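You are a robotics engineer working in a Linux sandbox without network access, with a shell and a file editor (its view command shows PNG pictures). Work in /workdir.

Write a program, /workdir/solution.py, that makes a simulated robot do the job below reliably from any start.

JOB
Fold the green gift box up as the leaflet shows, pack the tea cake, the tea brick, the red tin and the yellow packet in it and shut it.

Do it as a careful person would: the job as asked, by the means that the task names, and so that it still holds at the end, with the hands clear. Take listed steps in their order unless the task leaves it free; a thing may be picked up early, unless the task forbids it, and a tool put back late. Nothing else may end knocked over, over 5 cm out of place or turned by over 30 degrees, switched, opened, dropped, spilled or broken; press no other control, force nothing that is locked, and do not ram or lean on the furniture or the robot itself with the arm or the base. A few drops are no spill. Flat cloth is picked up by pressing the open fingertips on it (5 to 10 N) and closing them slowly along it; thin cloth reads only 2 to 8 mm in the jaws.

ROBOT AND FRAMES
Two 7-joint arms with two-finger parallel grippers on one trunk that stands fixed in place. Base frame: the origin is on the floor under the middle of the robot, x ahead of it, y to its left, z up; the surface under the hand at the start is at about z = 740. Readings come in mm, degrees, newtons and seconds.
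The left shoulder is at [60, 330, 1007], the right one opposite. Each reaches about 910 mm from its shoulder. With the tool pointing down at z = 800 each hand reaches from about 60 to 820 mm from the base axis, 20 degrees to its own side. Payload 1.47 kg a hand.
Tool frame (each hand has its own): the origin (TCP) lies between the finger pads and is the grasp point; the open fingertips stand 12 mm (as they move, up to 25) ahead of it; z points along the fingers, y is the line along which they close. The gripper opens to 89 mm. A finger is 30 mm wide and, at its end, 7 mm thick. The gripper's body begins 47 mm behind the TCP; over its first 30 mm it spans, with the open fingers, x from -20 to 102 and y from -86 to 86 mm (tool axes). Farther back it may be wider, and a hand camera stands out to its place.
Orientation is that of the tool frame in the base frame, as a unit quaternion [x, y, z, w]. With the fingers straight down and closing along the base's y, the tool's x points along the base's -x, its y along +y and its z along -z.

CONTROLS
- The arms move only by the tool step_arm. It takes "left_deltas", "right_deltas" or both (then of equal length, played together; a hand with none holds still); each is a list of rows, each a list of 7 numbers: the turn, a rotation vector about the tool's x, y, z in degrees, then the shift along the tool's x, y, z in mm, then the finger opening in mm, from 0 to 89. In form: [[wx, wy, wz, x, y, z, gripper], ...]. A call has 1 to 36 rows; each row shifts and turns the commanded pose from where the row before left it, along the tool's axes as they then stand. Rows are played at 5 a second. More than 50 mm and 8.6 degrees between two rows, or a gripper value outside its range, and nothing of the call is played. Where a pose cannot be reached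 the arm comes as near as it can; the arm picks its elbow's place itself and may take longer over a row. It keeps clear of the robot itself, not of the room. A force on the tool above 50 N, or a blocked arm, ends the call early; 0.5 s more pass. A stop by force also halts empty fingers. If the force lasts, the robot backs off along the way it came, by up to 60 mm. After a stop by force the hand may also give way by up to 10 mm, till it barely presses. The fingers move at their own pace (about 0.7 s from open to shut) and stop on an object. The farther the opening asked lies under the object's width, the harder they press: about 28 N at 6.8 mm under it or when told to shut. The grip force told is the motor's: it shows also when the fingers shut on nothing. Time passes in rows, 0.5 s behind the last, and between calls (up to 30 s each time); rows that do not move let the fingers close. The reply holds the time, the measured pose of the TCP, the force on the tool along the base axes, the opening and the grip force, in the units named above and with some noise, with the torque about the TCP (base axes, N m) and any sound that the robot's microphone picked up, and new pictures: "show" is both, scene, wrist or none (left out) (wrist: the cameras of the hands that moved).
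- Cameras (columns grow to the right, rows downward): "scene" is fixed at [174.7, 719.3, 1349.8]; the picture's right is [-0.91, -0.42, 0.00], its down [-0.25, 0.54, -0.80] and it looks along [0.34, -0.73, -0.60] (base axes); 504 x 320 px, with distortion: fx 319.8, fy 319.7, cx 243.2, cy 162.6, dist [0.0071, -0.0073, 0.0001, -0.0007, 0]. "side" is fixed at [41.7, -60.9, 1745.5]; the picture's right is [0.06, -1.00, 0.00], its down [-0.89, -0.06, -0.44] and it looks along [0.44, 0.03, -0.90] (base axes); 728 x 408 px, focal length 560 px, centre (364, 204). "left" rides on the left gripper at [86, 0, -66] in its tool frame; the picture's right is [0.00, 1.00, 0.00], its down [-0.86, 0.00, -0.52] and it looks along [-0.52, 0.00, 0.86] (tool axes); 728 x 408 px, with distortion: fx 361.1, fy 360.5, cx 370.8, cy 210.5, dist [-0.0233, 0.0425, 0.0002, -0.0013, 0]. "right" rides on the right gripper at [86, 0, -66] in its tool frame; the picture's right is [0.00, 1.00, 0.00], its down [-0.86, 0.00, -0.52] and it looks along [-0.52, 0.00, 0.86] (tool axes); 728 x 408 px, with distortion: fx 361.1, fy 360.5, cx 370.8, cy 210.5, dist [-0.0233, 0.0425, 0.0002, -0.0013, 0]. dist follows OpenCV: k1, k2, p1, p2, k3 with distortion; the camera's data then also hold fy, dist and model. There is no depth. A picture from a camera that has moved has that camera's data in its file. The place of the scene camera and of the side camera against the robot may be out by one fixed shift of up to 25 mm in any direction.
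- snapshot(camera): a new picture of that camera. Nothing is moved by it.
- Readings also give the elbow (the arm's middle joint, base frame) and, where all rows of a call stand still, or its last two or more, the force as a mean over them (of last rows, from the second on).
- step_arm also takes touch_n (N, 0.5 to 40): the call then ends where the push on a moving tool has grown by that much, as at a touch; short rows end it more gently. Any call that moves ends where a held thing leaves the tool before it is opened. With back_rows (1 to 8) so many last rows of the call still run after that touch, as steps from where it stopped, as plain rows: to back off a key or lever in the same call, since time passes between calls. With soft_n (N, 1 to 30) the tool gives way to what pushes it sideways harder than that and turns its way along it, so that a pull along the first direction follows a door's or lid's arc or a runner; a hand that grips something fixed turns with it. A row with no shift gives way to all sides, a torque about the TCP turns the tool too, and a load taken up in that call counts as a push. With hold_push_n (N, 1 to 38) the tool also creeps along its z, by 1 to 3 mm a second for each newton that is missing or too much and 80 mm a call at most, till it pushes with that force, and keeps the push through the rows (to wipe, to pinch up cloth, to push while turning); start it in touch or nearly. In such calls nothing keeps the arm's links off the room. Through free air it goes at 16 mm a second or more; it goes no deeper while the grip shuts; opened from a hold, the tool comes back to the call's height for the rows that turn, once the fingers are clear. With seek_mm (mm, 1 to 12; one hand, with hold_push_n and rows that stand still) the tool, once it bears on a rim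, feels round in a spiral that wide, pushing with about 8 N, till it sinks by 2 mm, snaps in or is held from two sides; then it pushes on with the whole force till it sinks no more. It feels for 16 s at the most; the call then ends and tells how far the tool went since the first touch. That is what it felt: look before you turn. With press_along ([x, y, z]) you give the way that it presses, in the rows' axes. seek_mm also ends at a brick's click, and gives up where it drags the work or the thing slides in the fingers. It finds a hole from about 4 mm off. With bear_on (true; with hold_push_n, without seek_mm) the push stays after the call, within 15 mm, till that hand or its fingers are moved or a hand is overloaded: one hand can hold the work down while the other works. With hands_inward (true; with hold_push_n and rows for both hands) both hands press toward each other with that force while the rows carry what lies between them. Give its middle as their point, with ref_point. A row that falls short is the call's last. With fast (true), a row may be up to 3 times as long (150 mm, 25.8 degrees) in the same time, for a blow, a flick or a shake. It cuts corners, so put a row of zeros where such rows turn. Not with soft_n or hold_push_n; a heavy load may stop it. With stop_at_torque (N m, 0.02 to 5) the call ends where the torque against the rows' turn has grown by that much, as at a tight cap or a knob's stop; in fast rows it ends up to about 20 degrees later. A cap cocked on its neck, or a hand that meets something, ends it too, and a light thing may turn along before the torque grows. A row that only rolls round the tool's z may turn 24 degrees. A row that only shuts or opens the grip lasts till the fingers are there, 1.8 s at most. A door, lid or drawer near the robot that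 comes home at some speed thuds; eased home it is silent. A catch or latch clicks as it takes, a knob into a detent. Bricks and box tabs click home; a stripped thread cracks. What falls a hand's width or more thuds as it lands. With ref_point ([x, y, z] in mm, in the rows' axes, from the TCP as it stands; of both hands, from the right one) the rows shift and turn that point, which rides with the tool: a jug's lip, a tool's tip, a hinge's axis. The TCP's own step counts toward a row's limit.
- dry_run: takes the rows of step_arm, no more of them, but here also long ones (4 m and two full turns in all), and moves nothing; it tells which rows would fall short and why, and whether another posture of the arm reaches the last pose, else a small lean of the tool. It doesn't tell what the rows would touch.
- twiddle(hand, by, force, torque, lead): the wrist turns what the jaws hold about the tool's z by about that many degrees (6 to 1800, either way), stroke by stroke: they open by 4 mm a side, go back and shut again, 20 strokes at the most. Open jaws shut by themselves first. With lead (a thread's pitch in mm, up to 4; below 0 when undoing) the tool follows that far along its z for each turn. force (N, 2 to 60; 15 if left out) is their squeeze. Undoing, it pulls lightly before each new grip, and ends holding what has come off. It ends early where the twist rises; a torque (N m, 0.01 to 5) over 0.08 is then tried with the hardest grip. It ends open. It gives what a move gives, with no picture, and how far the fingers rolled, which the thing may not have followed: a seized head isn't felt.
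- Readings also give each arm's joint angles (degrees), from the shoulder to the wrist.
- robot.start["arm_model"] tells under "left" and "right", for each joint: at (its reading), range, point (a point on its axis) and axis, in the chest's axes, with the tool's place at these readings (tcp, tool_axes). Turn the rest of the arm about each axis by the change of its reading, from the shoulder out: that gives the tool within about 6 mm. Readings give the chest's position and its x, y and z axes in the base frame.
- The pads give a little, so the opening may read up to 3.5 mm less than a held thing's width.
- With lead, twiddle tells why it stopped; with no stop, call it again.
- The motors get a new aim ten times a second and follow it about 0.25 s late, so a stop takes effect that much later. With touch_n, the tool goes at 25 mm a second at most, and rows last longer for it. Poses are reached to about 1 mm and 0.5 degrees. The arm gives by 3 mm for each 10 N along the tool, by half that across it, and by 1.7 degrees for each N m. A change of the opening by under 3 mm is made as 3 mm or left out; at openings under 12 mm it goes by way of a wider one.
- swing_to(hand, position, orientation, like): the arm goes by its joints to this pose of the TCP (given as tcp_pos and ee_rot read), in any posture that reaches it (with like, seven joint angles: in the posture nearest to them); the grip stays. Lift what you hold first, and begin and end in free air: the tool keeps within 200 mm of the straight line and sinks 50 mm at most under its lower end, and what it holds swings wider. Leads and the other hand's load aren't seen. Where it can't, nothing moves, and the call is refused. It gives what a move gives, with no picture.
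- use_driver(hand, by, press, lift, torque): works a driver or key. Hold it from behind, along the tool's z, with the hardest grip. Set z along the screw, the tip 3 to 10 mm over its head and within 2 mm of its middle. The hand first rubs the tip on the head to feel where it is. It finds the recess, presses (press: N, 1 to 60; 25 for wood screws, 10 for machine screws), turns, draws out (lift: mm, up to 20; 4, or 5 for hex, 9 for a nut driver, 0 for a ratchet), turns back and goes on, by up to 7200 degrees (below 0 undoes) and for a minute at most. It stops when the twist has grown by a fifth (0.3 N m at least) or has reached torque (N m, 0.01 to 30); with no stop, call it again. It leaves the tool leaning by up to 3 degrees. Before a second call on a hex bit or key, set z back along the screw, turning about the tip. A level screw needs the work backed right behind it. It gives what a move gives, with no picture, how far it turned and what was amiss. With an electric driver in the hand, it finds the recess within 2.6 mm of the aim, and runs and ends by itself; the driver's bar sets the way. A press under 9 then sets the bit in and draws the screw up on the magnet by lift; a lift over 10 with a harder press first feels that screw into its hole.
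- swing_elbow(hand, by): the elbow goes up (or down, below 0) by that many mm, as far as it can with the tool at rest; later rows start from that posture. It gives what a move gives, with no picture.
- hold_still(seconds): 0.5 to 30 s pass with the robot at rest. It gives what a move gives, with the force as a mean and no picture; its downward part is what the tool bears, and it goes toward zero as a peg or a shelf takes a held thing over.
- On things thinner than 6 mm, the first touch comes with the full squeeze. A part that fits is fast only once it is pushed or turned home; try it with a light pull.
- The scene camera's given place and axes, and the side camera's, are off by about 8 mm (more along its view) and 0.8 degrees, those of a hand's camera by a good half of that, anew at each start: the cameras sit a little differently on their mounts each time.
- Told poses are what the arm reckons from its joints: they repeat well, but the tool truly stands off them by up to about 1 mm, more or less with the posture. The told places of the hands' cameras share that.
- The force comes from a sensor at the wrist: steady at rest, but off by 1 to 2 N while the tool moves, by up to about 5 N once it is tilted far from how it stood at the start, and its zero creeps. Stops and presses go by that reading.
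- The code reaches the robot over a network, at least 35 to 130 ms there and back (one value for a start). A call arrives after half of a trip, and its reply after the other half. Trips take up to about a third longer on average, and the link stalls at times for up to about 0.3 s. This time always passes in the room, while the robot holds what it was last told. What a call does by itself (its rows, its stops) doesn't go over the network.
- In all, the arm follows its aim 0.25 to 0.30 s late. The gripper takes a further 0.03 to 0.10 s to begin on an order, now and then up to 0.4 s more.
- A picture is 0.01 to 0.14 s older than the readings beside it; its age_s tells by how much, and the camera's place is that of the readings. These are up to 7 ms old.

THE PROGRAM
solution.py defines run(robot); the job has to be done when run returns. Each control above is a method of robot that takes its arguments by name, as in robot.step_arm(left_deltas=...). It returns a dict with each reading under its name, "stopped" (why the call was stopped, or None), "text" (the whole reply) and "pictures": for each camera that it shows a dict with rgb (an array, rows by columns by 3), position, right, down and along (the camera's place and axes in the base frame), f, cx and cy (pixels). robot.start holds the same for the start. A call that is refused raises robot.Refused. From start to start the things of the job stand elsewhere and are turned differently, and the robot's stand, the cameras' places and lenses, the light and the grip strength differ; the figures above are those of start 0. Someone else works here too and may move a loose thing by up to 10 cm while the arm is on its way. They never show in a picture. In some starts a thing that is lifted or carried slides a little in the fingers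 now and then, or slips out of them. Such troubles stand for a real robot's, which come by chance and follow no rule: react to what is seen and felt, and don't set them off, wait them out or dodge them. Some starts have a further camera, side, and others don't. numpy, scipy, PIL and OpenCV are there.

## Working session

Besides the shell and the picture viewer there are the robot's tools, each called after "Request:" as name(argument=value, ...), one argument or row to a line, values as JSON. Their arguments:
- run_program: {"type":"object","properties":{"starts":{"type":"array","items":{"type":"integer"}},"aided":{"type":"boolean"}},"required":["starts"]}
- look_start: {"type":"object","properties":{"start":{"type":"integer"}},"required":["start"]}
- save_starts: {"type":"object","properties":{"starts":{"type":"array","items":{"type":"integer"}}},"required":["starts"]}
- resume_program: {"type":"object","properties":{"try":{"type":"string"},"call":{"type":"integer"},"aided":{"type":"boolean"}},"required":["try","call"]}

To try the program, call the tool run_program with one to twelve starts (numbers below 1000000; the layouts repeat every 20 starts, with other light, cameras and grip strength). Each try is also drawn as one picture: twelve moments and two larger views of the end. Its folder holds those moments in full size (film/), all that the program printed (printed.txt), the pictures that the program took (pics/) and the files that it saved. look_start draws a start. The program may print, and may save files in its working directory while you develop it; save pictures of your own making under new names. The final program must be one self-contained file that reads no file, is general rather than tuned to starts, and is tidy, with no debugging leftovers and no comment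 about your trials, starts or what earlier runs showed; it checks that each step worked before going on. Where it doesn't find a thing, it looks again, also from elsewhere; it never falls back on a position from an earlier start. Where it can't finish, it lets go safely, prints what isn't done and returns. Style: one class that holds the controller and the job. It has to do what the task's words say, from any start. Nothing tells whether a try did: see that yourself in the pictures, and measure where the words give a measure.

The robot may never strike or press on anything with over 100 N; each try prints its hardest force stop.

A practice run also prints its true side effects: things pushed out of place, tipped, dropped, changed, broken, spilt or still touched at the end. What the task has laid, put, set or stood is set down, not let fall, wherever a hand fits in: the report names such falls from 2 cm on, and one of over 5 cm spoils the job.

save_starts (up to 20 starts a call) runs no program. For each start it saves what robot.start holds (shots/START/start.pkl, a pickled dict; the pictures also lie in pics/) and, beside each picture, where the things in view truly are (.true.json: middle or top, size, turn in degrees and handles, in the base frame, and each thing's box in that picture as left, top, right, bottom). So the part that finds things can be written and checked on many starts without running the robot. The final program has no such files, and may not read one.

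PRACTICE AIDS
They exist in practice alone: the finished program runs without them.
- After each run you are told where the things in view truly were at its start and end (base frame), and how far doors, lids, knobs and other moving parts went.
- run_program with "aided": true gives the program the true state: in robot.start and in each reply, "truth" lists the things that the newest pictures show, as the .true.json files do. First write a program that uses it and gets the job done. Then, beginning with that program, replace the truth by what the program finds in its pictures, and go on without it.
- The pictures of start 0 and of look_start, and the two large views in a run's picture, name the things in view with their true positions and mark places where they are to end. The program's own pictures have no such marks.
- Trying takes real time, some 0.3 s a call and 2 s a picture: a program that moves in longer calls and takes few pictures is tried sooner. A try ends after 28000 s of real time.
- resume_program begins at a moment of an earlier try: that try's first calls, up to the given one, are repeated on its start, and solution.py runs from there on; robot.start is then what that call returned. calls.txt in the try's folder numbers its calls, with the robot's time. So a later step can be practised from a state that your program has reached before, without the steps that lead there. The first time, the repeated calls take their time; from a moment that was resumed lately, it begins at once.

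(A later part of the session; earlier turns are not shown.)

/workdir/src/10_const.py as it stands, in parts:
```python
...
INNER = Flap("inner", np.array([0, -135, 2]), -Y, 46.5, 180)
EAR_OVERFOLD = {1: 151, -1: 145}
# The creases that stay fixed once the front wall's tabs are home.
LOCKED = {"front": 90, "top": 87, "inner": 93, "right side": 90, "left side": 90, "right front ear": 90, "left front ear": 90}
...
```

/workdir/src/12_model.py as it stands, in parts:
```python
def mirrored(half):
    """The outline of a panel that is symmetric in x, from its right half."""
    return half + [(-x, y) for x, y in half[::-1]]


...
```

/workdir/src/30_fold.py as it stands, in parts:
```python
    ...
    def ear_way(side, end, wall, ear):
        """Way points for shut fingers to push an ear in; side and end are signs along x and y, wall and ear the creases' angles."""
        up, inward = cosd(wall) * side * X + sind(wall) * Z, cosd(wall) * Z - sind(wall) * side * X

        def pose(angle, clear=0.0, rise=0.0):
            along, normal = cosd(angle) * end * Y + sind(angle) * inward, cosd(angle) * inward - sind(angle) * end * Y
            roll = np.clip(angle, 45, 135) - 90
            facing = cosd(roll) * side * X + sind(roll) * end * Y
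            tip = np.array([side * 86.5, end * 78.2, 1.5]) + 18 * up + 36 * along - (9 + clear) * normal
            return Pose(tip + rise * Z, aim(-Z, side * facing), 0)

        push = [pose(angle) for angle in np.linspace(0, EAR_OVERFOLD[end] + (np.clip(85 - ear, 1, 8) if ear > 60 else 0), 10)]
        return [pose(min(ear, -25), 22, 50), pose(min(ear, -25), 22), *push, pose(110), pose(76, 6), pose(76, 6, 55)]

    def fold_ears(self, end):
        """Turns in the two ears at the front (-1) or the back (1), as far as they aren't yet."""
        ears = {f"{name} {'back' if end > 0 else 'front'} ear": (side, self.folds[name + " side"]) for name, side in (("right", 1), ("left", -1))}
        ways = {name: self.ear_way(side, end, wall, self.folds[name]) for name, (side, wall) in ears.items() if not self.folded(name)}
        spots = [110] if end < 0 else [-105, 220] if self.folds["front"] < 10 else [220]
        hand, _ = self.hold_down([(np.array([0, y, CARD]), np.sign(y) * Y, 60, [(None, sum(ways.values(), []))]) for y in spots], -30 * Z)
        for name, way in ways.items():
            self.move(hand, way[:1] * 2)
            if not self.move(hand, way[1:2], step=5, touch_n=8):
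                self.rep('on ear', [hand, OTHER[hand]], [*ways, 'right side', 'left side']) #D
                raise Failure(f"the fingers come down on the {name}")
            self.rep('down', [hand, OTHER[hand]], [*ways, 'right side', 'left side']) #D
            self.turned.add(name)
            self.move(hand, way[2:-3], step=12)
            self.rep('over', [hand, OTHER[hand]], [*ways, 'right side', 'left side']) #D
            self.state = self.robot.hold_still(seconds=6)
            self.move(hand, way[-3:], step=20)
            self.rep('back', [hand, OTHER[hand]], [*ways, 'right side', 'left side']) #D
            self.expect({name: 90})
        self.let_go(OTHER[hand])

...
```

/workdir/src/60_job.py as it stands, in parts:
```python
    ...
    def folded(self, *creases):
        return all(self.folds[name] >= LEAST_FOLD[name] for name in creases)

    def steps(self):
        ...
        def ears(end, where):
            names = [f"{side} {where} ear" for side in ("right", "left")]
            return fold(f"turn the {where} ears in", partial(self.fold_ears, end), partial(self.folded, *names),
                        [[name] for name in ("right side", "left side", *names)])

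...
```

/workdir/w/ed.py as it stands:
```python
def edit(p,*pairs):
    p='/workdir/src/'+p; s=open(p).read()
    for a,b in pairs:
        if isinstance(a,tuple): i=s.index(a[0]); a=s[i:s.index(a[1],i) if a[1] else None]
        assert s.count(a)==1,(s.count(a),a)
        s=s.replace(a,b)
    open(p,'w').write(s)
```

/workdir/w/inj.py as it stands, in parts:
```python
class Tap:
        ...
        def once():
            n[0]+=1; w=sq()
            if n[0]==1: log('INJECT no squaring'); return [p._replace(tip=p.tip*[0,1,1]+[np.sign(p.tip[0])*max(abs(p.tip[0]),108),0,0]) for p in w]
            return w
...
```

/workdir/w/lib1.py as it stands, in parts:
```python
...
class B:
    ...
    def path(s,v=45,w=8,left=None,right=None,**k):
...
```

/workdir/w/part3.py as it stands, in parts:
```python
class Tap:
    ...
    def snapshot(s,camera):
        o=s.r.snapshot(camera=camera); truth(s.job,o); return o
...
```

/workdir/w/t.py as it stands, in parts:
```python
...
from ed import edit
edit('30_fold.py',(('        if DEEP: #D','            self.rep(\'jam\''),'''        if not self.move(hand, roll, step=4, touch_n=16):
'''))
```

Request:
run_program(
  starts=[218,201],
  aided=true,
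)

```text
start 218: the program ran to its end; ended at 478 s after 206 calls; force stops 0; side effects: none; picture: runs/085_start218/film.png
truly, at the start (base frame, mm): green gift box middle [455.0, 59.0, 741.0], turned -149.0 degrees; tea cake middle [747.0, 229.0, 750.0], turned -170.0 degrees; green gift box inside top [456.0, 58.0, 743.0], turned -149.0 degrees; tea brick middle [559.0, -300.0, 749.0], turned -109.0 degrees; red tin middle [619.0, 279.0, 750.0], turned -66.0 degrees; yellow packet middle [652.0, -260.0, 750.0], turned 59.0 degrees; green gift box lid flap middle [612.0, -198.0, 741.0], turned to 0.0 degrees (shut 90.0, open 0.0); green gift box lid middle [562.0, -116.0, 741.0], turned to 0.0 degrees (shut 90.0, open 0.0); green gift box right lid wing middle [479.0, -171.0, 741.0], turned to 0.0 degrees (shut 90.0, open 0.0); green gift box left lid wing middle [649.0, -66.0, 741.0], turned to 0.0 degrees (shut 90.0, open 0.0); green gift box left front ear middle [493.0, 208.0, 741.0], turned to -0.0 degrees (shut 90.0, open 0.0); green gift box inner wall middle [372.0, 194.0, 741.0], turned to 0.0 degrees (shut 90.0, open 0.0); gift box leaflet middle [859.0, -140.0, 873.0], turned -86.0 degrees; green gift box wall top middle [386.0, 172.0, 741.0], turned to -0.0 degrees (shut 90.0, open 0.0); green gift box front wall middle [400.0, 149.0, 741.0], turned to -0.0 degrees (shut 90.0, open 0.0); green gift box back wall middle [510.0, -31.0, 741.0], turned to -0.0 degrees (shut 90.0, open 0.0)
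truly, at the end (base frame, mm): green gift box middle [466.0, 62.0, 742.0], turned -159.0 degrees; tea cake middle [747.0, 229.0, 750.0], turned -170.0 degrees; green gift box inside top [467.0, 61.0, 743.0], turned -159.0 degrees; tea brick middle [580.0, -342.0, 749.0], turned -112.0 degrees; red tin middle [619.0, 279.0, 750.0], turned -66.0 degrees; yellow packet middle [664.0, -412.0, 750.0], turned 56.0 degrees; green gift box inner wall middle [408.0, 210.0, 742.0], turned to 0.0 degrees (shut 90.0, open 0.0); green gift box left front ear middle [519.0, 197.0, 763.0], turned to -15.6 degrees (shut 90.0, open 0.0); green gift box wall top middle [418.0, 185.0, 742.0], turned to 1.1 degrees (shut 90.0, open 0.0); green gift box right lid wing middle [449.0, -168.0, 742.0], turned to 0.2 degrees (shut 90.0, open 0.0); green gift box lid flap middle [576.0, -218.0, 742.0], turned to 0.2 degrees (shut 90.0, open 0.0); green gift box front wall middle [428.0, 160.0, 742.0], turned to 0.0 degrees (shut 90.0, open 0.0); green gift box right front ear middle [333.0, 122.0, 763.0], turned to -23.8 degrees (shut 90.0, open 0.0); green gift box lid middle [541.0, -129.0, 741.0], turned to 0.2 degrees (shut 90.0, open 0.0); green gift box left side middle [551.0, 96.0, 765.0], turned to 78.0 degrees (shut 90.0, open 0.0); green gift box right back ear middle [434.0, -32.0, 769.0], turned to 94.1 degrees (shut 90.0, open 0.0)
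truly, parts that move: green gift box lid flap turns from 90 (shut) to 0 (open) degrees: 0 at the start, 0 to 0.3 on the way, 0.2 at the end; green gift box lid turns from 90 (shut) to 0 (open) degrees: 0 at the start, -0.2 to 0.2 on the way, 0.2 at the end; green gift box right lid wing turns from 90 (shut) to 0 (open) degrees: 0 at the start, 0 to 0.2 on the way, 0.2 at the end; green gift box left lid wing turns from 90 (shut) to 0 (open) degrees: 0 at the start, 0 to 0.2 on the way, 0.2 at the end; green gift box left front ear turns from 90 (shut) to 0 (open) degrees: -0 at the start, -34.1 to -0 on the way, -15.6 at the end; green gift box inner wall turns from 90 (shut) to 0 (open) degrees: 0 at the start, 0 to 0 on the way, 0 at the end; green gift box wall top turns from 90 (shut) to 0 (open) degrees: -0 at the start, -0 to 1.1 on the way, 1.1 at the end; green gift box front wall turns from 90 (shut) to 0 (open) degrees: -0 at the start, -0.2 to -0 on the way, 0 at the end
g26.4 rs=78 box 465 61 741 -159 0
  second r [44.4  0.1 25.7] F[ 8.1  1.  11.3] g17.7 rs=147 box 465 61 741 -159 0
  look mis 0.002 vs truth -1.5 1.4 0.4 vs last 0.9 -0.6 0.0 rs=89/90 rfe=-22/-24 rbe=-23/-24
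== raise the left side t=282 cpu=64
pair 24 ('right', 22, 24, 27, 0, 1, 0)
  hover mis 0.007 vs truth -3.8 0.2 0.1 vs last -2.2 -1.3 -0.3
  press r [28.2  3.1  8.8] F[ 6.2  0.6 37. ] g64.1 box 466 61 741 -159 0
  hover mis 0.003 vs truth -1.0 0.1 1.0 vs last 0.5 -1.3 0.6
  edge l [-105.2    0.2    2.6] F[-6.1  0.8  2.7] g57.1 box 466 61 741 -159 0
  preload l [-104.     0.4    1.8] F[-14.6  -0.7   3.9] g59.2 box 466 61 741 -159 0
  first l [-87.7   0.7  38.9] F[-13.7  -1.1   7.6] g62.3 ls=45 box 465 61 741 -159 0
   laden [-13.6  -1.1   7.7] [-0.1  0.2  0.1]
  foot 7.1 1.8 l [-77.1  -0.1   7.8] F[-7.1 -2.2  1.7] g25.2 ls=78 box 465 61 741 -159 0
  foot 11.6 1.3 l [-76.   -0.1   7.6] F[-11.6   0.8  -1.7] g26.1 ls=78 box 465 61 741 -159 0
  second l [-49.5   0.5  25.2] F[-6.6 -1.2 11.9] g18.0 ls=145 box 466 61 741 -159 0
  look mis 0.002 vs truth -1.4 1.9 0.1 vs last 0.2 0.4 -0.2 rs=88/90 ls=88/88 rfe=-23/-24 lfe=-16/-16 rbe=-23/-24 lbe=-17/-22
== turn the back ears in t=371 cpu=76
pair 27 ('left', 22, 23, 65, 0, 1, 0)
  hover mis 0.004 vs truth -0.6 3.3 0.5 vs last 0.8 1.4 0.4
  press l [   1.3 -105.1    8.8] F[ 0.7  0.9 29.1] g62.9 box 466 61 741 -159 0
  hover mis 0.006 vs truth 0.8 -0.8 0.0 vs last 2.2 -2.7 -0.1
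  down r [130.2  98.1  18.3] F[-0.3  0.2  0.2] g0.0 l [   1.5 -105.1    8.8] F[ 0.9  0.9 28.6] g62.9 rbe=-24 rs=90 ls=88 box 466 61 741 -159 0
  over r [61.5 51.5 20.1] F[-0.5  0.5  0.7] g0.0 l [   1.  -105.7    8.7] F[ 0.4  0.6 28.4] g63.2 rbe=159 lbe=-16 rs=80 ls=88 box 466 62 742 -158 0
  back r [ 54.8 102.   75.1] F[-0.4  0.4  0.2] g0.0 l [   1.2 -105.6    8.7] F[ 0.9  0.1 29.3] g63.2 rbe=94 rs=79 ls=88 box 466 62 742 -158 0
  down r [-130.7   99.    16.5] F[-0.   0.2 -0.1] g0.0 l [   1.2 -105.6    8.7] F[ 0.8  0.5 28.7] g63.2 lbe=-16 rs=79 ls=88 box 466 62 742 -158 0
  over r [-62.6  51.9  20.2] F[0.4 0.4 0.6] g0.0 l [   1.2 -105.8    8.9] F[ 1.2  0.5 30.3] g62.3 rbe=94 lbe=154 rs=80 ls=78 box 466 62 742 -158 0
  back r [-56.4 103.1  75.3] F[-0.3 -0.1  0.2] g0.0 l [   1.3 -105.8    8.9] F[ 1.2  0.4 30.4] g62.3 rbe=94 lbe=91 rs=80 ls=78 box 466 62 742 -159 0
  look mis 0.002 vs truth -0.8 1.8 0.4 vs last 0.6 0.9 0.3 rs=79/80 ls=78/78 rfe=-22/-24 lfe=-15/-16 rbe=94/94 lbe=90/91
The box is folded, packed and shut.
end t=478 cpu=88 20:50:06

start 201: the program ran to its end; ended at 405 s after 176 calls; force stops 0; side effects: none; picture: runs/085_start201/film.png
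truly, at the start (base frame, mm): green gift box middle [548.0, 59.0, 741.0], turned 165.0 degrees; tea cake middle [720.0, 303.0, 750.0], turned 33.0 degrees; green gift box inside top [548.0, 57.0, 743.0], turned 165.0 degrees; tea brick middle [694.0, -190.0, 749.0], turned 78.0 degrees; red tin middle [496.0, 517.0, 750.0], turned 180.0 degrees; yellow packet middle [651.0, -279.0, 750.0], turned 97.0 degrees; green gift box right front ear middle [471.0, 192.0, 741.0], turned to -0.0 degrees (shut 90.0, open 0.0); green gift box right side middle [442.0, 88.0, 741.0], turned to 0.0 degrees (shut 90.0, open 0.0); green gift box wall top middle [583.0, 186.0, 741.0], turned to -0.0 degrees (shut 90.0, open 0.0); green gift box front wall middle [576.0, 160.0, 741.0], turned to -0.0 degrees (shut 90.0, open 0.0); green gift box inner wall middle [590.0, 212.0, 741.0], turned to 0.0 degrees (shut 90.0, open 0.0); green gift box right lid wing middle [396.0, -115.0, 741.0], turned to 0.0 degrees (shut 90.0, open 0.0); green gift box lid middle [493.0, -139.0, 741.0], turned to 0.0 degrees (shut 90.0, open 0.0); green gift box lid flap middle [468.0, -231.0, 741.0], turned to 0.0 degrees (shut 90.0, open 0.0); green gift box back wall middle [520.0, -43.0, 741.0], turned to -0.0 degrees (shut 90.0, open 0.0); green gift box right back ear middle [414.0, -13.0, 741.0], turned to 0.0 degrees (shut 90.0, open 0.0)
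truly, at the end (base frame, mm): green gift box middle [525.0, 59.0, 742.0], turned 165.0 degrees; tea cake middle [720.0, 303.0, 750.0], turned 33.0 degrees; green gift box inside top [525.0, 58.0, 743.0], turned 165.0 degrees; tea brick middle [694.0, -190.0, 749.0], turned 78.0 degrees; red tin middle [496.0, 517.0, 750.0], turned 180.0 degrees; yellow packet middle [651.0, -279.0, 750.0], turned 97.0 degrees; green gift box lid flap middle [445.0, -231.0, 742.0], turned to 0.0 degrees (shut 90.0, open 0.0); green gift box right front ear middle [456.0, 188.0, 762.0], turned to -19.1 degrees (shut 90.0, open 0.0); green gift box inner wall middle [567.0, 212.0, 742.0], turned to -0.0 degrees (shut 90.0, open 0.0); green gift box wall top middle [560.0, 187.0, 742.0], turned to 1.1 degrees (shut 90.0, open 0.0); green gift box lid middle [471.0, -139.0, 741.0], turned to 0.4 degrees (shut 90.0, open 0.0); green gift box left lid wing middle [566.0, -168.0, 742.0], turned to 0.1 degrees (shut 90.0, open 0.0); green gift box front wall middle [553.0, 161.0, 741.0], turned to 0.1 degrees (shut 90.0, open 0.0); green gift box right lid wing middle [373.0, -115.0, 742.0], turned to 0.1 degrees (shut 90.0, open 0.0); green gift box right side middle [437.0, 83.0, 765.0], turned to 77.9 degrees (shut 90.0, open 0.0); green gift box left front ear middle [651.0, 133.0, 762.0], turned to -23.8 degrees (shut 90.0, open 0.0)
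truly, parts that move: green gift box right front ear turns from 90 (shut) to 0 (open) degrees: -0 at the start, -39.5 to -0 on the way, -19.1 at the end; green gift box right side turns from 90 (shut) to 0 (open) degrees: 0 at the start, 0 to 149.4 on the way, 77.9 at the end; green gift box wall top turns from 90 (shut) to 0 (open) degrees: -0 at the start, -0 to 1.1 on the way, 1.1 at the end; green gift box front wall turns from 90 (shut) to 0 (open) degrees: -0 at the start, -0.2 to 0.1 on the way, 0.1 at the end; green gift box inner wall turns from 90 (shut) to 0 (open) degrees: 0 at the start, 0 to 0 on the way, -0 at the end; green gift box right lid wing turns from 90 (shut) to 0 (open) degrees: 0 at the start, 0 to 0.1 on the way, 0.1 at the end; green gift box lid turns from 90 (shut) to 0 (open) degrees: 0 at the start, -0.2 to 0.4 on the way, 0.4 at the end; green gift box lid flap turns from 90 (shut) to 0 (open) degrees: 0 at the start, 0 to 0 on the way, 0 at the end
[10.7 -0.5 -0.3] g25.5 rs=78 box 524 59 741 164 0
  second l [ 43.7 -11.8  25.9] F[ 8.1 -1.2 11.8] g18.1 rs=146 box 524 59 741 164 0
  look mis 0.003 vs truth 0.2 1.0 0.4 vs last 2.1 0.5 -0.4 rs=87/88 rfe=-17/-19 rbe=-19/-19
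== raise the left side t=211 cpu=51
pair 18 ('left', 22, 16, 27, 0, 1, 0)
  hover mis 0.010 vs truth -1.7 2.1 0.0 vs last -1.8 1.1 -0.3
  press l [28.1 -1.5  8.4] F[ 7.7 -1.1 36.6] g63.6 box 524 59 741 164 0
  hover mis 0.010 vs truth 0.5 -0.8 -0.1 vs last 0.3 -1.8 -0.5
  edge r [-104.8   -0.4    2.5] F[-5.5 -1.   3.4] g57.4 box 524 59 741 164 0
  preload r [-103.9   -0.5    1.9] F[-16.6  -0.5   4.1] g58.5 box 524 59 741 164 0
  first r [-88.6  -0.2  37.8] F[-14.5   1.1   7.8] g62.5 ls=43 box 524 59 741 164 0
   laden [-14.8   1.2   7.6] [ 0.   0.  -0.7]
  foot 6.8 0.6 r [-76.    0.3   7. ] F[-6.8  1.7  1. ] g25.5 ls=77 box 524 59 741 164 0
  foot 11.1 0.6 r [-75.5   0.5   6.8] F[-11.1  -1.   -1.1] g26.3 ls=78 box 524 59 741 164 0
  second r [-47.8   0.   25.2] F[-6.2  1.7 12.4] g17.0 ls=146 box 524 59 741 164 0
  look mis 0.003 vs truth -0.1 0.6 0.3 vs last -0.3 -0.4 -0.1 rs=87/88 ls=90/146 rfe=-18/-19 lfe=-23/-24 rbe=-19/-19 lbe=-25/-24
== turn the back ears in t=305 cpu=61
pair 26 ('left', 23, 22, 65, 0, 1, 0)
  hover mis 0.008 vs truth 0.1 3.6 0.5 vs last 0.2 3.0 0.1
  press l [   3.5 -104.2    7.6] F[ 2.6  1.  30.6] g62.9 box 524 59 741 164 0
  hover mis 0.008 vs truth 0.2 -0.5 0.2 vs last 0.4 -1.1 -0.1
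  down r [130.4  98.5  17. ] F[-0.3 -0.6 -0.1] g0.0 l [   3.6 -104.2    7.8] F[ 2.   0.5 30.9] g62.5 rbe=-19 rs=88 ls=90 box 524 59 741 164 0
  over r [61.9 52.1 20.6] F[-0.3  0.3  0. ] g0.0 l [   3.3 -104.6    7.7] F[ 2.3 -0.1 30.8] g62.5 rbe=158 rs=79 ls=90 box 525 59 742 165 0
  back r [ 55.9 102.2  76.7] F[-0.5 -0.4  0.3] g0.0 l [   3.3 -104.6    7.7] F[ 2.  -0.1 30.5] g62.5 rbe=93 rs=78 ls=90 box 525 59 742 165 0
  down r [-130.4   98.9   20.6] F[-0.  -0.3 -0.5] g0.0 l [   3.4 -104.6    7.7] F[ 2.5  0.1 30.5] g62.5 lbe=-24 rs=78 ls=90 box 525 59 742 165 0
  over r [-61.8  52.6  20.5] F[ 0.3 -0.  -0.1] g0.0 l [   3.4 -104.6    7.7] F[ 2.5 -0.  30.9] g62.5 rbe=93 lbe=153 rs=78 ls=80 box 525 59 742 165 0
  back r [-54.9 102.6  75.6] F[ 0.1 -0.2 -0.3] g0.0 l [   3.4 -104.6    7.7] F[ 1.9  0.  29.5] g62.5 rbe=93 lbe=90 rs=78 ls=80 box 525 59 742 165 0
  look mis 0.003 vs truth 0.0 1.3 -0.4 vs last 1.2 0.6 0.3 rs=79/78 ls=80/80 rfe=-18/-19 lfe=-25/-24 rbe=94/93 lbe=90/90
The box is folded, packed and shut.
end t=405 cpu=75 20:49:12
```

```bash
cd /workdir; cat > solution.py <<'E'
def run(robot):
    s=robot.start
    for k in ('time_s','stopped','left_tcp_pos','left_ft_force','right_tcp_pos','right_ft_force','left_joint angles','right_joint angles'): print(k,s.get(k))
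    print(s.get('text','')[:400])
    a={}
    for c in ('scene','side','left','right'):
        try: o=robot.snapshot(camera=c)
        except Exception as e: continue
        for t in o.get('truth',[]):
            if 'ear' in t['name'] or 'side' in t['name'] and 'now' in t: a[t['name'][15:]]=t['now']
            if t['name']=='green gift box': a['box']=(t['centre'],t['yaw'])
    print(a)
E
sed -n 143,152p runs/084_start201/calls.txt | tr '\n' ';'
```

```text
143 345.4 s snapshot;144 346.6 s step_arm;145 349.4 s step_arm;146 354.6 s step_arm;147 361.2 s hold_still;148 364.3 s step_arm;149 366.9 s step_arm;150 369.6 s step_arm;151 372.0 s step_arm;152 374.1 s step_arm;
```

Request:
resume_program(
  try="084_start218",
  call=177,
  aided=true,
)

```text
start 218: the program ran to its end; ended at 415 s after 4 calls; force stops 0; side effects: gift box front is still touched; gift box left back ear is still touched; picture: runs/086_start218/film.png
truly, at the start (base frame, mm): green gift box middle [455.0, 59.0, 741.0], turned -149.0 degrees; tea cake middle [747.0, 229.0, 750.0], turned -170.0 degrees; green gift box inside top [456.0, 58.0, 743.0], turned -149.0 degrees; tea brick middle [559.0, -300.0, 749.0], turned -109.0 degrees; red tin middle [619.0, 279.0, 750.0], turned -66.0 degrees; yellow packet middle [652.0, -260.0, 750.0], turned 59.0 degrees; green gift box lid flap middle [612.0, -198.0, 741.0], turned to 0.0 degrees (shut 90.0, open 0.0); green gift box lid middle [562.0, -116.0, 741.0], turned to 0.0 degrees (shut 90.0, open 0.0); green gift box right lid wing middle [479.0, -171.0, 741.0], turned to 0.0 degrees (shut 90.0, open 0.0); green gift box left lid wing middle [649.0, -66.0, 741.0], turned to 0.0 degrees (shut 90.0, open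 0.0); green gift box left front ear middle [493.0, 208.0, 741.0], turned to -0.0 degrees (shut 90.0, open 0.0); green gift box inner wall middle [372.0, 194.0, 741.0], turned to 0.0 degrees (shut 90.0, open 0.0); gift box leaflet middle [859.0, -140.0, 873.0], turned -86.0 degrees; green gift box wall top middle [386.0, 172.0, 741.0], turned to -0.0 degrees (shut 90.0, open 0.0); green gift box front wall middle [400.0, 149.0, 741.0], turned to -0.0 degrees (shut 90.0, open 0.0); green gift box back wall middle [510.0, -31.0, 741.0], turned to -0.0 degrees (shut 90.0, open 0.0)
truly, at the end (base frame, mm): green gift box middle [467.0, 69.0, 741.0], turned -155.0 degrees; tea cake middle [747.0, 229.0, 750.0], turned -170.0 degrees; green gift box inside top [468.0, 67.0, 743.0], turned -155.0 degrees; tea brick middle [580.0, -342.0, 749.0], turned -112.0 degrees; red tin middle [619.0, 279.0, 750.0], turned -66.0 degrees; yellow packet middle [709.0, -330.0, 750.0], turned 59.0 degrees; green gift box front wall middle [423.0, 164.0, 741.0], turned to -0.1 degrees (shut 90.0, open 0.0); green gift box wall top middle [411.0, 189.0, 742.0], turned to 1.1 degrees (shut 90.0, open 0.0); green gift box left back ear middle [600.0, 16.0, 763.0], turned to -14.6 degrees (shut 90.0, open 0.0); green gift box inner wall middle [400.0, 213.0, 742.0], turned to 0.0 degrees (shut 90.0, open 0.0); green gift box right front ear middle [329.0, 118.0, 762.0], turned to -30.7 degrees (shut 90.0, open 0.0); green gift box left front ear middle [515.0, 207.0, 762.0], turned to -20.4 degrees (shut 90.0, open 0.0); green gift box left side middle [550.0, 108.0, 765.0], turned to 77.3 degrees (shut 90.0, open 0.0); green gift box left lid wing middle [646.0, -78.0, 742.0], turned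 to 0.2 degrees (shut 90.0, open 0.0); green gift box back wall middle [512.0, -27.0, 741.0], turned to 0.0 degrees (shut 90.0, open 0.0); green gift box right side middle [386.0, 31.0, 765.0], turned to 81.0 degrees (shut 90.0, open 0.0)
truly, parts that move: green gift box lid flap turns from 90 (shut) to 0 (open) degrees: 0 at the start, 0 to 0.3 on the way, 0.3 at the end; green gift box lid turns from 90 (shut) to 0 (open) degrees: 0 at the start, -0.1 to 0 on the way, -0.1 at the end; green gift box right lid wing turns from 90 (shut) to 0 (open) degrees: 0 at the start, 0 to 0.3 on the way, 0.3 at the end; green gift box left lid wing turns from 90 (shut) to 0 (open) degrees: 0 at the start, 0 to 0.2 on the way, 0.2 at the end; green gift box left front ear turns from 90 (shut) to 0 (open) degrees: -0 at the start, -44.7 to 0.1 on the way, -20.4 at the end; green gift box inner wall turns from 90 (shut) to 0 (open) degrees: 0 at the start, 0 to 0 on the way, 0 at the end; green gift box wall top turns from 90 (shut) to 0 (open) degrees: -0 at the start, -0 to 1.1 on the way, 1.1 at the end; green gift box front wall turns from 90 (shut) to 0 (open) degrees: -0 at the start, -0.2 to -0 on the way, -0.1 at the end
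time_s 414.2
stopped stopped in row 10 (right hand): the force on the tool changed by as much as was asked; the commanded pose now lies on the row's line, as far along as the tool got
left_tcp_pos [416.3, 172.7, 768.3]
left_ft_force [0.7, 0.0, 2.0]
right_tcp_pos [622.7, 20.3, 805.5]
right_ft_force [0.6, -0.6, 1.5]
left_joint angles [35.4, 6.9, -14.4, 150.7, 90.5, 22.8, 47.5]
right_joint angles [23.4, 48.6, 12.7, 73.6, -11.3, 58.6, -28.8]
time_s: 414.2
left_tcp_pos: [416.3, 172.7, 768.3]
left_ee_rot: [0.54, 0.799, -0.141, 0.223]
left_ft_force: [0.7, 0.0, 2.0]
left_torque: [0.06, -0.04, 0.02]
left_gripper_width: 62.3
left_finger_force: 0.1
left_joint angles: [35.4, 6.9, -14.4, 150.7, 90.5, 22.8, 47.5]
left_elbow: [137.0, 291.2, 1292.0]
right_tcp_pos: [622.7, 20.3, 805.5]
right_ee_rot: [0.836, 0.549, 0.004, 0.001]
right_ft_force: [0.
{'box': ([467.0, 69.0, 741.0], -155.0), 'left back ear': -14.6, 'left front ear': -20.4, 'right front ear': -30.7, 'left side': 77.3, 'right side': 81.0}
```

Request:
resume_program(
  try="084_start218",
  call=173,
  aided=true,
)

```text
start 218: the program ran to its end; ended at 400 s after 4 calls; force stops 0; side effects: gift box front is still touched; gift box right back ear is still touched; picture: runs/087_start218/film.png
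truly, at the start (base frame, mm): green gift box middle [455.0, 59.0, 741.0], turned -149.0 degrees; tea cake middle [747.0, 229.0, 750.0], turned -170.0 degrees; green gift box inside top [456.0, 58.0, 743.0], turned -149.0 degrees; tea brick middle [559.0, -300.0, 749.0], turned -109.0 degrees; red tin middle [619.0, 279.0, 750.0], turned -66.0 degrees; yellow packet middle [652.0, -260.0, 750.0], turned 59.0 degrees; green gift box lid flap middle [612.0, -198.0, 741.0], turned to 0.0 degrees (shut 90.0, open 0.0); green gift box lid middle [562.0, -116.0, 741.0], turned to 0.0 degrees (shut 90.0, open 0.0); green gift box right lid wing middle [479.0, -171.0, 741.0], turned to 0.0 degrees (shut 90.0, open 0.0); green gift box left lid wing middle [649.0, -66.0, 741.0], turned to 0.0 degrees (shut 90.0, open 0.0); green gift box left front ear middle [493.0, 208.0, 741.0], turned to -0.0 degrees (shut 90.0, open 0.0); green gift box inner wall middle [372.0, 194.0, 741.0], turned to 0.0 degrees (shut 90.0, open 0.0); gift box leaflet middle [859.0, -140.0, 873.0], turned -86.0 degrees; green gift box wall top middle [386.0, 172.0, 741.0], turned to -0.0 degrees (shut 90.0, open 0.0); green gift box front wall middle [400.0, 149.0, 741.0], turned to -0.0 degrees (shut 90.0, open 0.0); green gift box back wall middle [510.0, -31.0, 741.0], turned to -0.0 degrees (shut 90.0, open 0.0)
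truly, at the end (base frame, mm): green gift box middle [468.0, 69.0, 742.0], turned -155.0 degrees; tea cake middle [747.0, 229.0, 750.0], turned -170.0 degrees; green gift box inside top [469.0, 68.0, 743.0], turned -155.0 degrees; tea brick middle [580.0, -342.0, 749.0], turned -112.0 degrees; red tin middle [619.0, 279.0, 750.0], turned -66.0 degrees; yellow packet middle [709.0, -330.0, 750.0], turned 59.0 degrees; green gift box right back ear middle [411.0, -14.0, 765.0], turned to 172.0 degrees (shut 90.0, open 0.0); green gift box front wall middle [424.0, 165.0, 741.0], turned to -0.1 degrees (shut 90.0, open 0.0); green gift box wall top middle [412.0, 189.0, 741.0], turned to 1.1 degrees (shut 90.0, open 0.0); green gift box inner wall middle [401.0, 213.0, 742.0], turned to 0.0 degrees (shut 90.0, open 0.0); green gift box right side middle [386.0, 31.0, 765.0], turned to 80.9 degrees (shut 90.0, open 0.0); green gift box back wall middle [512.0, -26.0, 742.0], turned to -0.1 degrees (shut 90.0, open 0.0); green gift box left front ear middle [512.0, 206.0, 765.0], turned to -20.4 degrees (shut 90.0, open 0.0); green gift box right front ear middle [329.0, 119.0, 762.0], turned to -30.7 degrees (shut 90.0, open 0.0); green gift box left side middle [547.0, 106.0, 765.0], turned to 88.8 degrees (shut 90.0, open 0.0); green gift box right lid wing middle [465.0, -162.0, 742.0], turned to 0.3 degrees (shut 90.0, open 0.0)
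truly, parts that move: green gift box lid flap turns from 90 (shut) to 0 (open) degrees: 0 at the start, 0 to 0.3 on the way, 0.3 at the end; green gift box lid turns from 90 (shut) to 0 (open) degrees: 0 at the start, -0.1 to 0 on the way, -0.1 at the end; green gift box right lid wing turns from 90 (shut) to 0 (open) degrees: 0 at the start, 0 to 0.3 on the way, 0.3 at the end; green gift box left lid wing turns from 90 (shut) to 0 (open) degrees: 0 at the start, 0 to 0.1 on the way, 0.1 at the end; green gift box left front ear turns from 90 (shut) to 0 (open) degrees: -0 at the start, -44.7 to 0.1 on the way, -20.4 at the end; green gift box inner wall turns from 90 (shut) to 0 (open) degrees: 0 at the start, 0 to 0 on the way, 0 at the end; green gift box wall top turns from 90 (shut) to 0 (open) degrees: -0 at the start, -0 to 1.1 on the way, 1.1 at the end; green gift box front wall turns from 90 (shut) to 0 (open) degrees: -0 at the start, -0.2 to -0 on the way, -0.1 at the end
time_s 399.4
stopped None
left_tcp_pos [415.8, 172.5, 766.7]
left_ft_force [-5.2, 4.7, 31.8]
right_tcp_pos [426.0, -8.1, 785.4]
right_ft_force [4.4, -1.4, -0.2]
left_joint angles [35.5, 7.2, -14.5, 150.5, 91.1, 22.8, 46.9]
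right_joint angles [25.1, 20.6, 16.4, 124.5, -10.3, 35.9, -18.3]
time_s: 399.4
left_tcp_pos: [415.8, 172.5, 766.7]
left_ee_rot: [0.541, 0.799, -0.141, 0.223]
left_ft_force: [-5.2, 4.7, 31.8]
left_torque: [0.24, -0.02, 0.13]
left_gripper_width: 62.9
left_finger_force: 12.2
left_joint angles: [35.5, 7.2, -14.5, 150.5, 91.1, 22.8, 46.9]
left_elbow: [139.0, 290.2, 1291.0]
right_tcp_pos: [426.0, -8.1, 785.4]
right_ee_rot: [0.833, 0.553, 0.003, 0.002]
right_ft_force:
{'box': ([468.0, 69.0, 742.0], -155.0), 'right back ear': 172.0, 'right side': 80.9, 'left front ear': -20.4, 'right front ear': -30.7, 'left side': 88.8}
```

```bash
cd /workdir; python3 - <<'E'
from PIL import Image, ImageDraw
import glob
names=['192_left','193_right','197_left','202_right','221_left','222_right']
S=Image.new('RGB',(728*2,408*3))
for k,n in enumerate(names):
    im=Image.open(f'runs/084_start218/pics/{n}.png').convert('RGB'); ImageDraw.Draw(im).text((3,3),n,fill=(255,255,0)); S.paste(im,((k%2)*728,(k//2)*408))
S.save('w/s218.png')
E
```

```text
(no output)
```

View /workdir/w/s218.png

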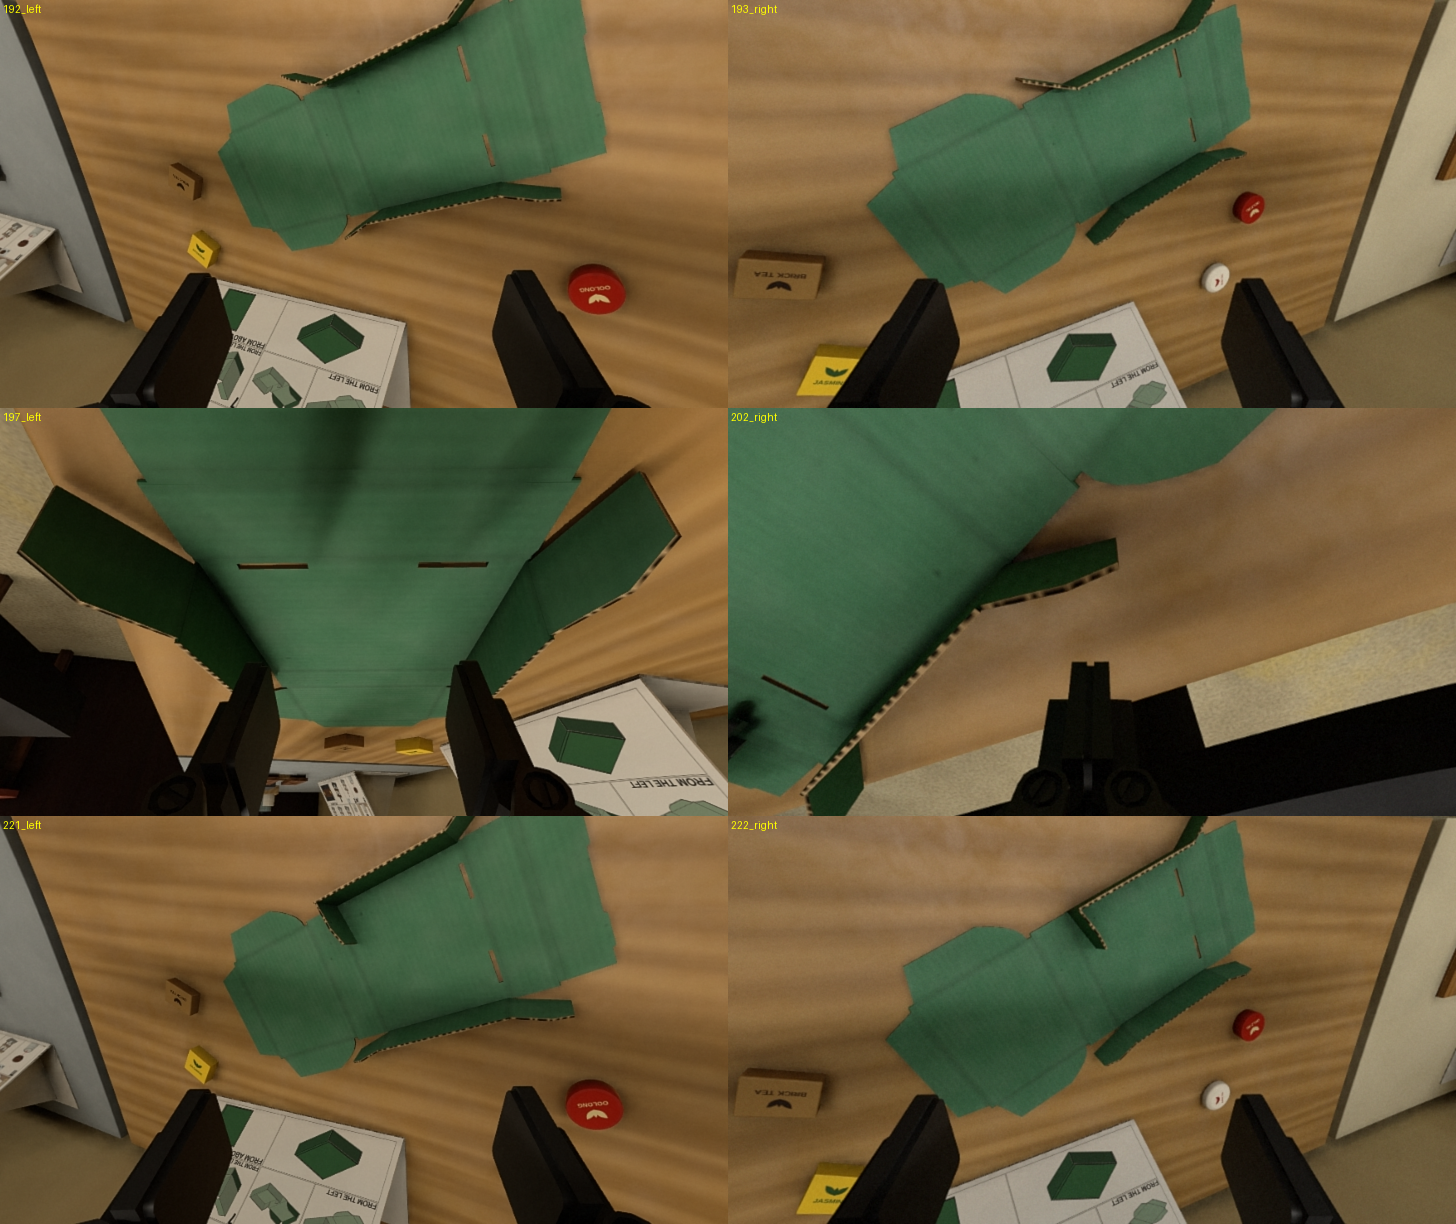

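```bash
cd /workdir; python3 - <<'E'
import sys
sys.path.insert(0,'/workdir/w'); from ed import edit
edit('30_fold.py',
('''"""Way points for shut fingers to push an ear in; side and end are signs along x and y, wall and ear the creases' angles."""''',
 '''"""Way points for shut fingers to push an ear in, or back from its other face if it went too far.

        side and end are signs along x and y, wall and ear the creases' angles.
        """'''),
('''        push = [pose(angle) for angle in np.linspace(0, EAR_OVERFOLD''','''        if ear > MOST_EAR_FOLD:
            return [pose(ear, -31, 50), pose(ear, -31), pose(ear, -18), pose(78, -18), pose(90, -18), pose(ear, -26), pose(ear, -26, 55)]
        push = [pose(angle) for angle in np.linspace(0, EAR_OVERFOLD'''),
('''    def fold_ears(self, end):''','''    def turned_in(self, ear):
        """Whether an ear stands about square; one that went too far is eased back only once."""
        return self.folded(ear) and (self.folds[ear] <= MOST_EAR_FOLD or ear in self.eased)

    def fold_ears(self, end):'''),
("in ears.items() if not self.folded(name)}","in ears.items() if not self.turned_in(name)}"),
("np.sign(y) * Y, 60, [(None, sum(ways","np.sign(y) * Y, 80, [(None, sum(ways"),
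('''            self.turned.add(name)
''','''            (self.eased if self.folds[name] > MOST_EAR_FOLD else self.turned).add(name)
'''))
edit('60_job.py',("partial(self.fold_ears, end), partial(self.folded, *names),","partial(self.fold_ears, end), lambda: all(map(self.turned_in, names)),"))
edit('10_const.py',("EAR_OVERFOLD = {1: 151, -1: 145}\n","EAR_OVERFOLD, MOST_EAR_FOLD = {1: 151, -1: 145}, 96\n"))
E
grep -n "self.turned, self.clicks" src/*.py; head -c 200 src/10_const.py; echo ...; tail -n 3 src/10_const.py; echo ---; head -n 3 src/12_model.py; echo ...; tail -n 2 src/12_model.py; echo ---; head -n 3 src/20_arm.py; cd w; python3 res.py 082.163 | tail -30; grep -n "back ears\|lbe=\|rbe=" ../runs/082_start163/printed.txt | cut -c1-230 | head -20
```

```text
src/20_arm.py:10:        self.locked, self.turned, self.clicks, self.alarms, self.slides = {}, set(), 0, 0, 0
# Balls that cover a hand, its camera and its wrist: x, y, z in the tool frame and the radius.
HAND_BALLS = [(0, -22, -78, 35), (0, 22, -78, 35), (0, 0, -115, 44), (-40, 0, -105, 27), (95, 0, -82, 26)...
# How far each crease has to stay bent for the next steps to work.
LEAST_FOLD = {"right side": 86, "left side": 86, "right back ear": 85, "left back ear": 85, "right front ear": 78, "left front ear": 78,
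              "front": 82, "right wing": 82, "left wing": 82, "tuck": 73, "back": 82}
---

def mirrored(half):
    """The outline of a panel that is symmetric in x, from its right half."""
...
PLACE_DOUBT = {"x": 100, "y": 100, "yaw": 20}
MOUNT_DOUBT = dict(enumerate([5, 5, 7, 0.5, 0.5, 0.5]))
---
class GiftBoxJob:
    """The controller of both arms and the job."""

0095.0 33 x=448 y=26 yaw=177 {}
0182.8 74 x=449 y=27 yaw=177 rs=89 rfe=-25 rbe=-25 {}
0265.8 114 x=449 y=27 yaw=178 rs=89 ls=89 rfe=-25 lfe=-22 rbe=-24 lbe=-22 {}
0350.3 141 x=453 y=30 yaw=179 rs=80 ls=81 rfe=-24 lfe=-21 rbe=98 lbe=85 {}
0432.5 169 x=453 y=29 yaw=179 rs=79 ls=78 rfe=86 lfe=88 rbe=98 lbe=85 {}
0464.9 181 x=453 y=30 yaw=179 top=-3 inner=4 rs=79 ls=77 rfe=86 lfe=88 rbe=98 lbe=85 {}
0585.6 225 x=454 y=31 yaw=179 front=90 top=87 inner=93 rs=90 ls=90 rfe=90 lfe=90 rbe=97 lbe=85 {}
0667.6 264 x=455 y=32 yaw=179 front=90 top=87 inner=93 rs=90 ls=90 rfe=90 lfe=90 rbe=97 lbe=85 rw=88 {}
0747.8 303 x=455 y=32 yaw=180 front=90 top=87 inner=93 rs=90 ls=90 rfe=90 lfe=90 rbe=97 lbe=85 rw=87 lw=87 {}
0825.1 339 x=456 y=33 yaw=179 front=90 top=87 inner=93 tuck=81 rs=90 ls=90 rfe=90 lfe=90 rbe=96 lbe=84 rw=86 lw=87 {}
0889.1 362 x=456 y=33 yaw=179 front=90 top=87 inner=93 tuck=81 rs=90 ls=90 rfe=90 lfe=90 rbe=95 lbe=101 rw=86 lw=87 {}
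0931.0 379 x=456 y=33 yaw=179 front=90 top=87 inner=93 tuck=81 rs=90 ls=90 rfe=90 lfe=90 rbe=97 lbe=101 rw=86 lw=87 {'tea cake': True}
0981.4 399 x=456 y=33 yaw=179 front=90 top=87 inner=93 tuck=81 rs=90 ls=90 rfe=90 lfe=90 rbe=96 lbe=101 rw=86 lw=87 {'tea cake': True, 'tea brick': True}
1012.6 416 x=456 y=32 yaw=179 front=90 top=87 inner=93 tuck=81 rs=90 ls=90 rfe=90 lfe=90 rbe=96 lbe=102 rw=86 lw=87 {'tea cake': True, 'tea brick': True, 'red tin': True}
1058.6 436 x=456 y=33 yaw=179 front=90 top=87 inner=93 tuck=81 rs=90 ls=90 rfe=90 lfe=90 rbe=96 lbe=101 rw=85 lw=87 {'tea cake': True, 'tea brick': True, 'red tin': True, 'yellow packet': True}
1105.3 458 x=457 y=30 yaw=179 front=90 top=87 inner=93 back=17 lid=4 tuck=82 rs=90 ls=90 rfe=90 lfe=90 rbe=99 lbe=103 rw=85 lw=85 {'tea cake': True, 'tea brick': True, 'red tin': True, 'yellow packet': True}
1151.1 479 x=461 y=27 yaw=182 front=90 top=87 inner=93 back=19 lid=1 tuck=82 rs=90 ls=90 rfe=90 lfe=90 rbe=98 lbe=103 rw=84 lw=86 {'tea cake': True, 'tea brick': True, 'red tin': True, 'yellow packet': True}
1224.7 504 x=460 y=26 yaw=181 front=90 top=87 inner=93 back=90 lid=99 tuck=88 rs=90 ls=90 rfe=90 lfe=90 rbe=97 lbe=103 rw=89 lw=88 {'tea cake': True, 'tea brick': True, 'red tin': True, 'yellow packet': True}
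25:  look mis 0.003 vs truth 0.8 0.5 -0.1 vs last 0.8 0.5 -0.1 rs=89 rfe=-25 rbe=-25
40:  look mis 0.003 vs truth -0.2 -0.1 0.2 vs last -0.2 -0.1 0.2 rs=89 ls=89 rfe=-25 lfe=-22 rbe=-24 lbe=-22
41:== turn the back ears in t=266 cpu=62
48:  look mis 0.002 vs truth 4.6 3.3 1.7 vs last 4.6 3.3 1.7 rs=80 ls=81 rfe=-24 lfe=-21 rbe=98 lbe=85
56:  look mis 0.001 vs truth -0.0 -0.5 -0.1 vs last -0.0 -0.5 -0.1 rs=79 ls=78 rfe=86 lfe=88 rbe=98 lbe=85
62:  look mis 0.001 vs truth -0.4 0.3 -0.0 vs last -0.4 0.3 -0.0 top=-3 inner=4 rs=79 ls=77 rfe=86 lfe=88 rbe=98 lbe=85
82:  look mis 0.003 vs truth 0.8 1.8 0.3 vs last 0.8 1.8 0.3 front=90 top=87 inner=93 rs=90 ls=90 rfe=90 lfe=90 rbe=97 lbe=85
97:  look mis 0.002 vs truth 1.4 0.6 -0.1 vs last 1.4 0.6 -0.1 front=90 top=87 inner=93 rs=90 ls=90 rfe=90 lfe=90 rbe=97 lbe=85 rw=88
110:  look mis 0.004 vs truth 0.1 -0.1 0.2 vs last 0.1 -0.1 0.2 front=90 top=87 inner=93 rs=90 ls=90 rfe=90 lfe=90 rbe=97 lbe=85 rw=87 lw=87
122:  look mis 0.004 vs truth 0.7 0.4 -0.2 vs last 0.7 0.4 -0.2 front=90 top=87 inner=93 tuck=81 rs=90 ls=90 rfe=90 lfe=90 rbe=96 lbe=84 rw=86 lw=87
123:== turn the back ears in t=825 cpu=142
129:  look mis 0.003 vs truth 0.1 0.4 -0.0 vs last 0.1 0.4 -0.0 front=90 top=87 inner=93 tuck=81 rs=90 ls=90 rfe=90 lfe=90 rbe=95 lbe=101 rw=86 lw=87
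133:  look mis 0.003 vs truth 0.1 -0.1 -0.0 vs last 0.1 -0.1 -0.0 front=90 top=87 inner=93 tuck=81 rs=90 ls=90 rfe=90 lfe=90 rbe=97 lbe=101 rw=86 lw=87
137:  look mis 0.003 vs truth 0.1 -0.2 -0.0 vs last 0.1 -0.2 -0.0 front=90 top=87 inner=93 tuck=81 rs=90 ls=90 rfe=90 lfe=90 rbe=96 lbe=101 rw=86 lw=87
141:  look mis 0.003 vs truth 0.2 -0.1 0.0 vs last 0.2 -0.1 0.0 front=90 top=87 inner=93 tuck=81 rs=90 ls=90 rfe=90 lfe=90 rbe=96 lbe=102 rw=86 lw=87
145:  look mis 0.003 vs truth 0.2 0.5 -0.1 vs last 0.2 0.5 -0.1 front=90 top=87 inner=93 tuck=81 rs=90 ls=90 rfe=90 lfe=90 rbe=96 lbe=101 rw=85 lw=87
153:  look mis 0.003 vs truth 0.5 -2.8 -0.1 vs last 0.5 -2.8 -0.1 front=90 top=87 inner=93 back=17 lid=4 tuck=82 rs=90 ls=90 rfe=90 lfe=90 rbe=99 lbe=103 rw=85 lw=85
160:  look mis 0.005 vs truth 3.9 -3.2 2.5 vs last 3.9 -3.2 2.5 front=90 top=87 inner=93 back=19 lid=1 tuck=82 rs=90 ls=90 rfe=90 lfe=90 rbe=98 lbe=103 rw=84 lw=86
170:  look mis 0.006 vs truth -0.8 -0.6 -0.4 vs last -0.8 -0.6 -0.4 front=90 top=87 inner=93 back=90 lid=99 tuck=88 rs=90 ls=90 rfe=90 lfe=90 rbe=97 lbe=103 rw=89 lw=88
```

```bash
cd /workdir; python3 - <<'E'
import sys
sys.path.insert(0,'/workdir/w'); from ed import edit
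edit('20_arm.py',("        self.locked, self.turned, self.clicks, self.alarms, self.slides = {}, set(), 0, 0, 0\n",
"        self.locked, self.turned, self.eased = {}, set(), set()\n        self.clicks, self.alarms, self.slides = 0, 0, 0\n"),
('class GiftBoxJob:','\n\nclass GiftBoxJob:'))
edit('10_const.py',("# Balls that cover a hand, its","\n\n# Balls that cover a hand, its"))
edit('12_model.py',("\ndef mirrored(half):","\n\ndef mirrored(half):"))
E
cd w; python3 res.py 082.163 889.1 "b.survey=lambda:0; b.folds['right back ear']=97; b.steps=lambda:GiftBoxJob.steps(b)[8:9]; b.work()" | tail -2
```

```text
082_start163 call 362
```

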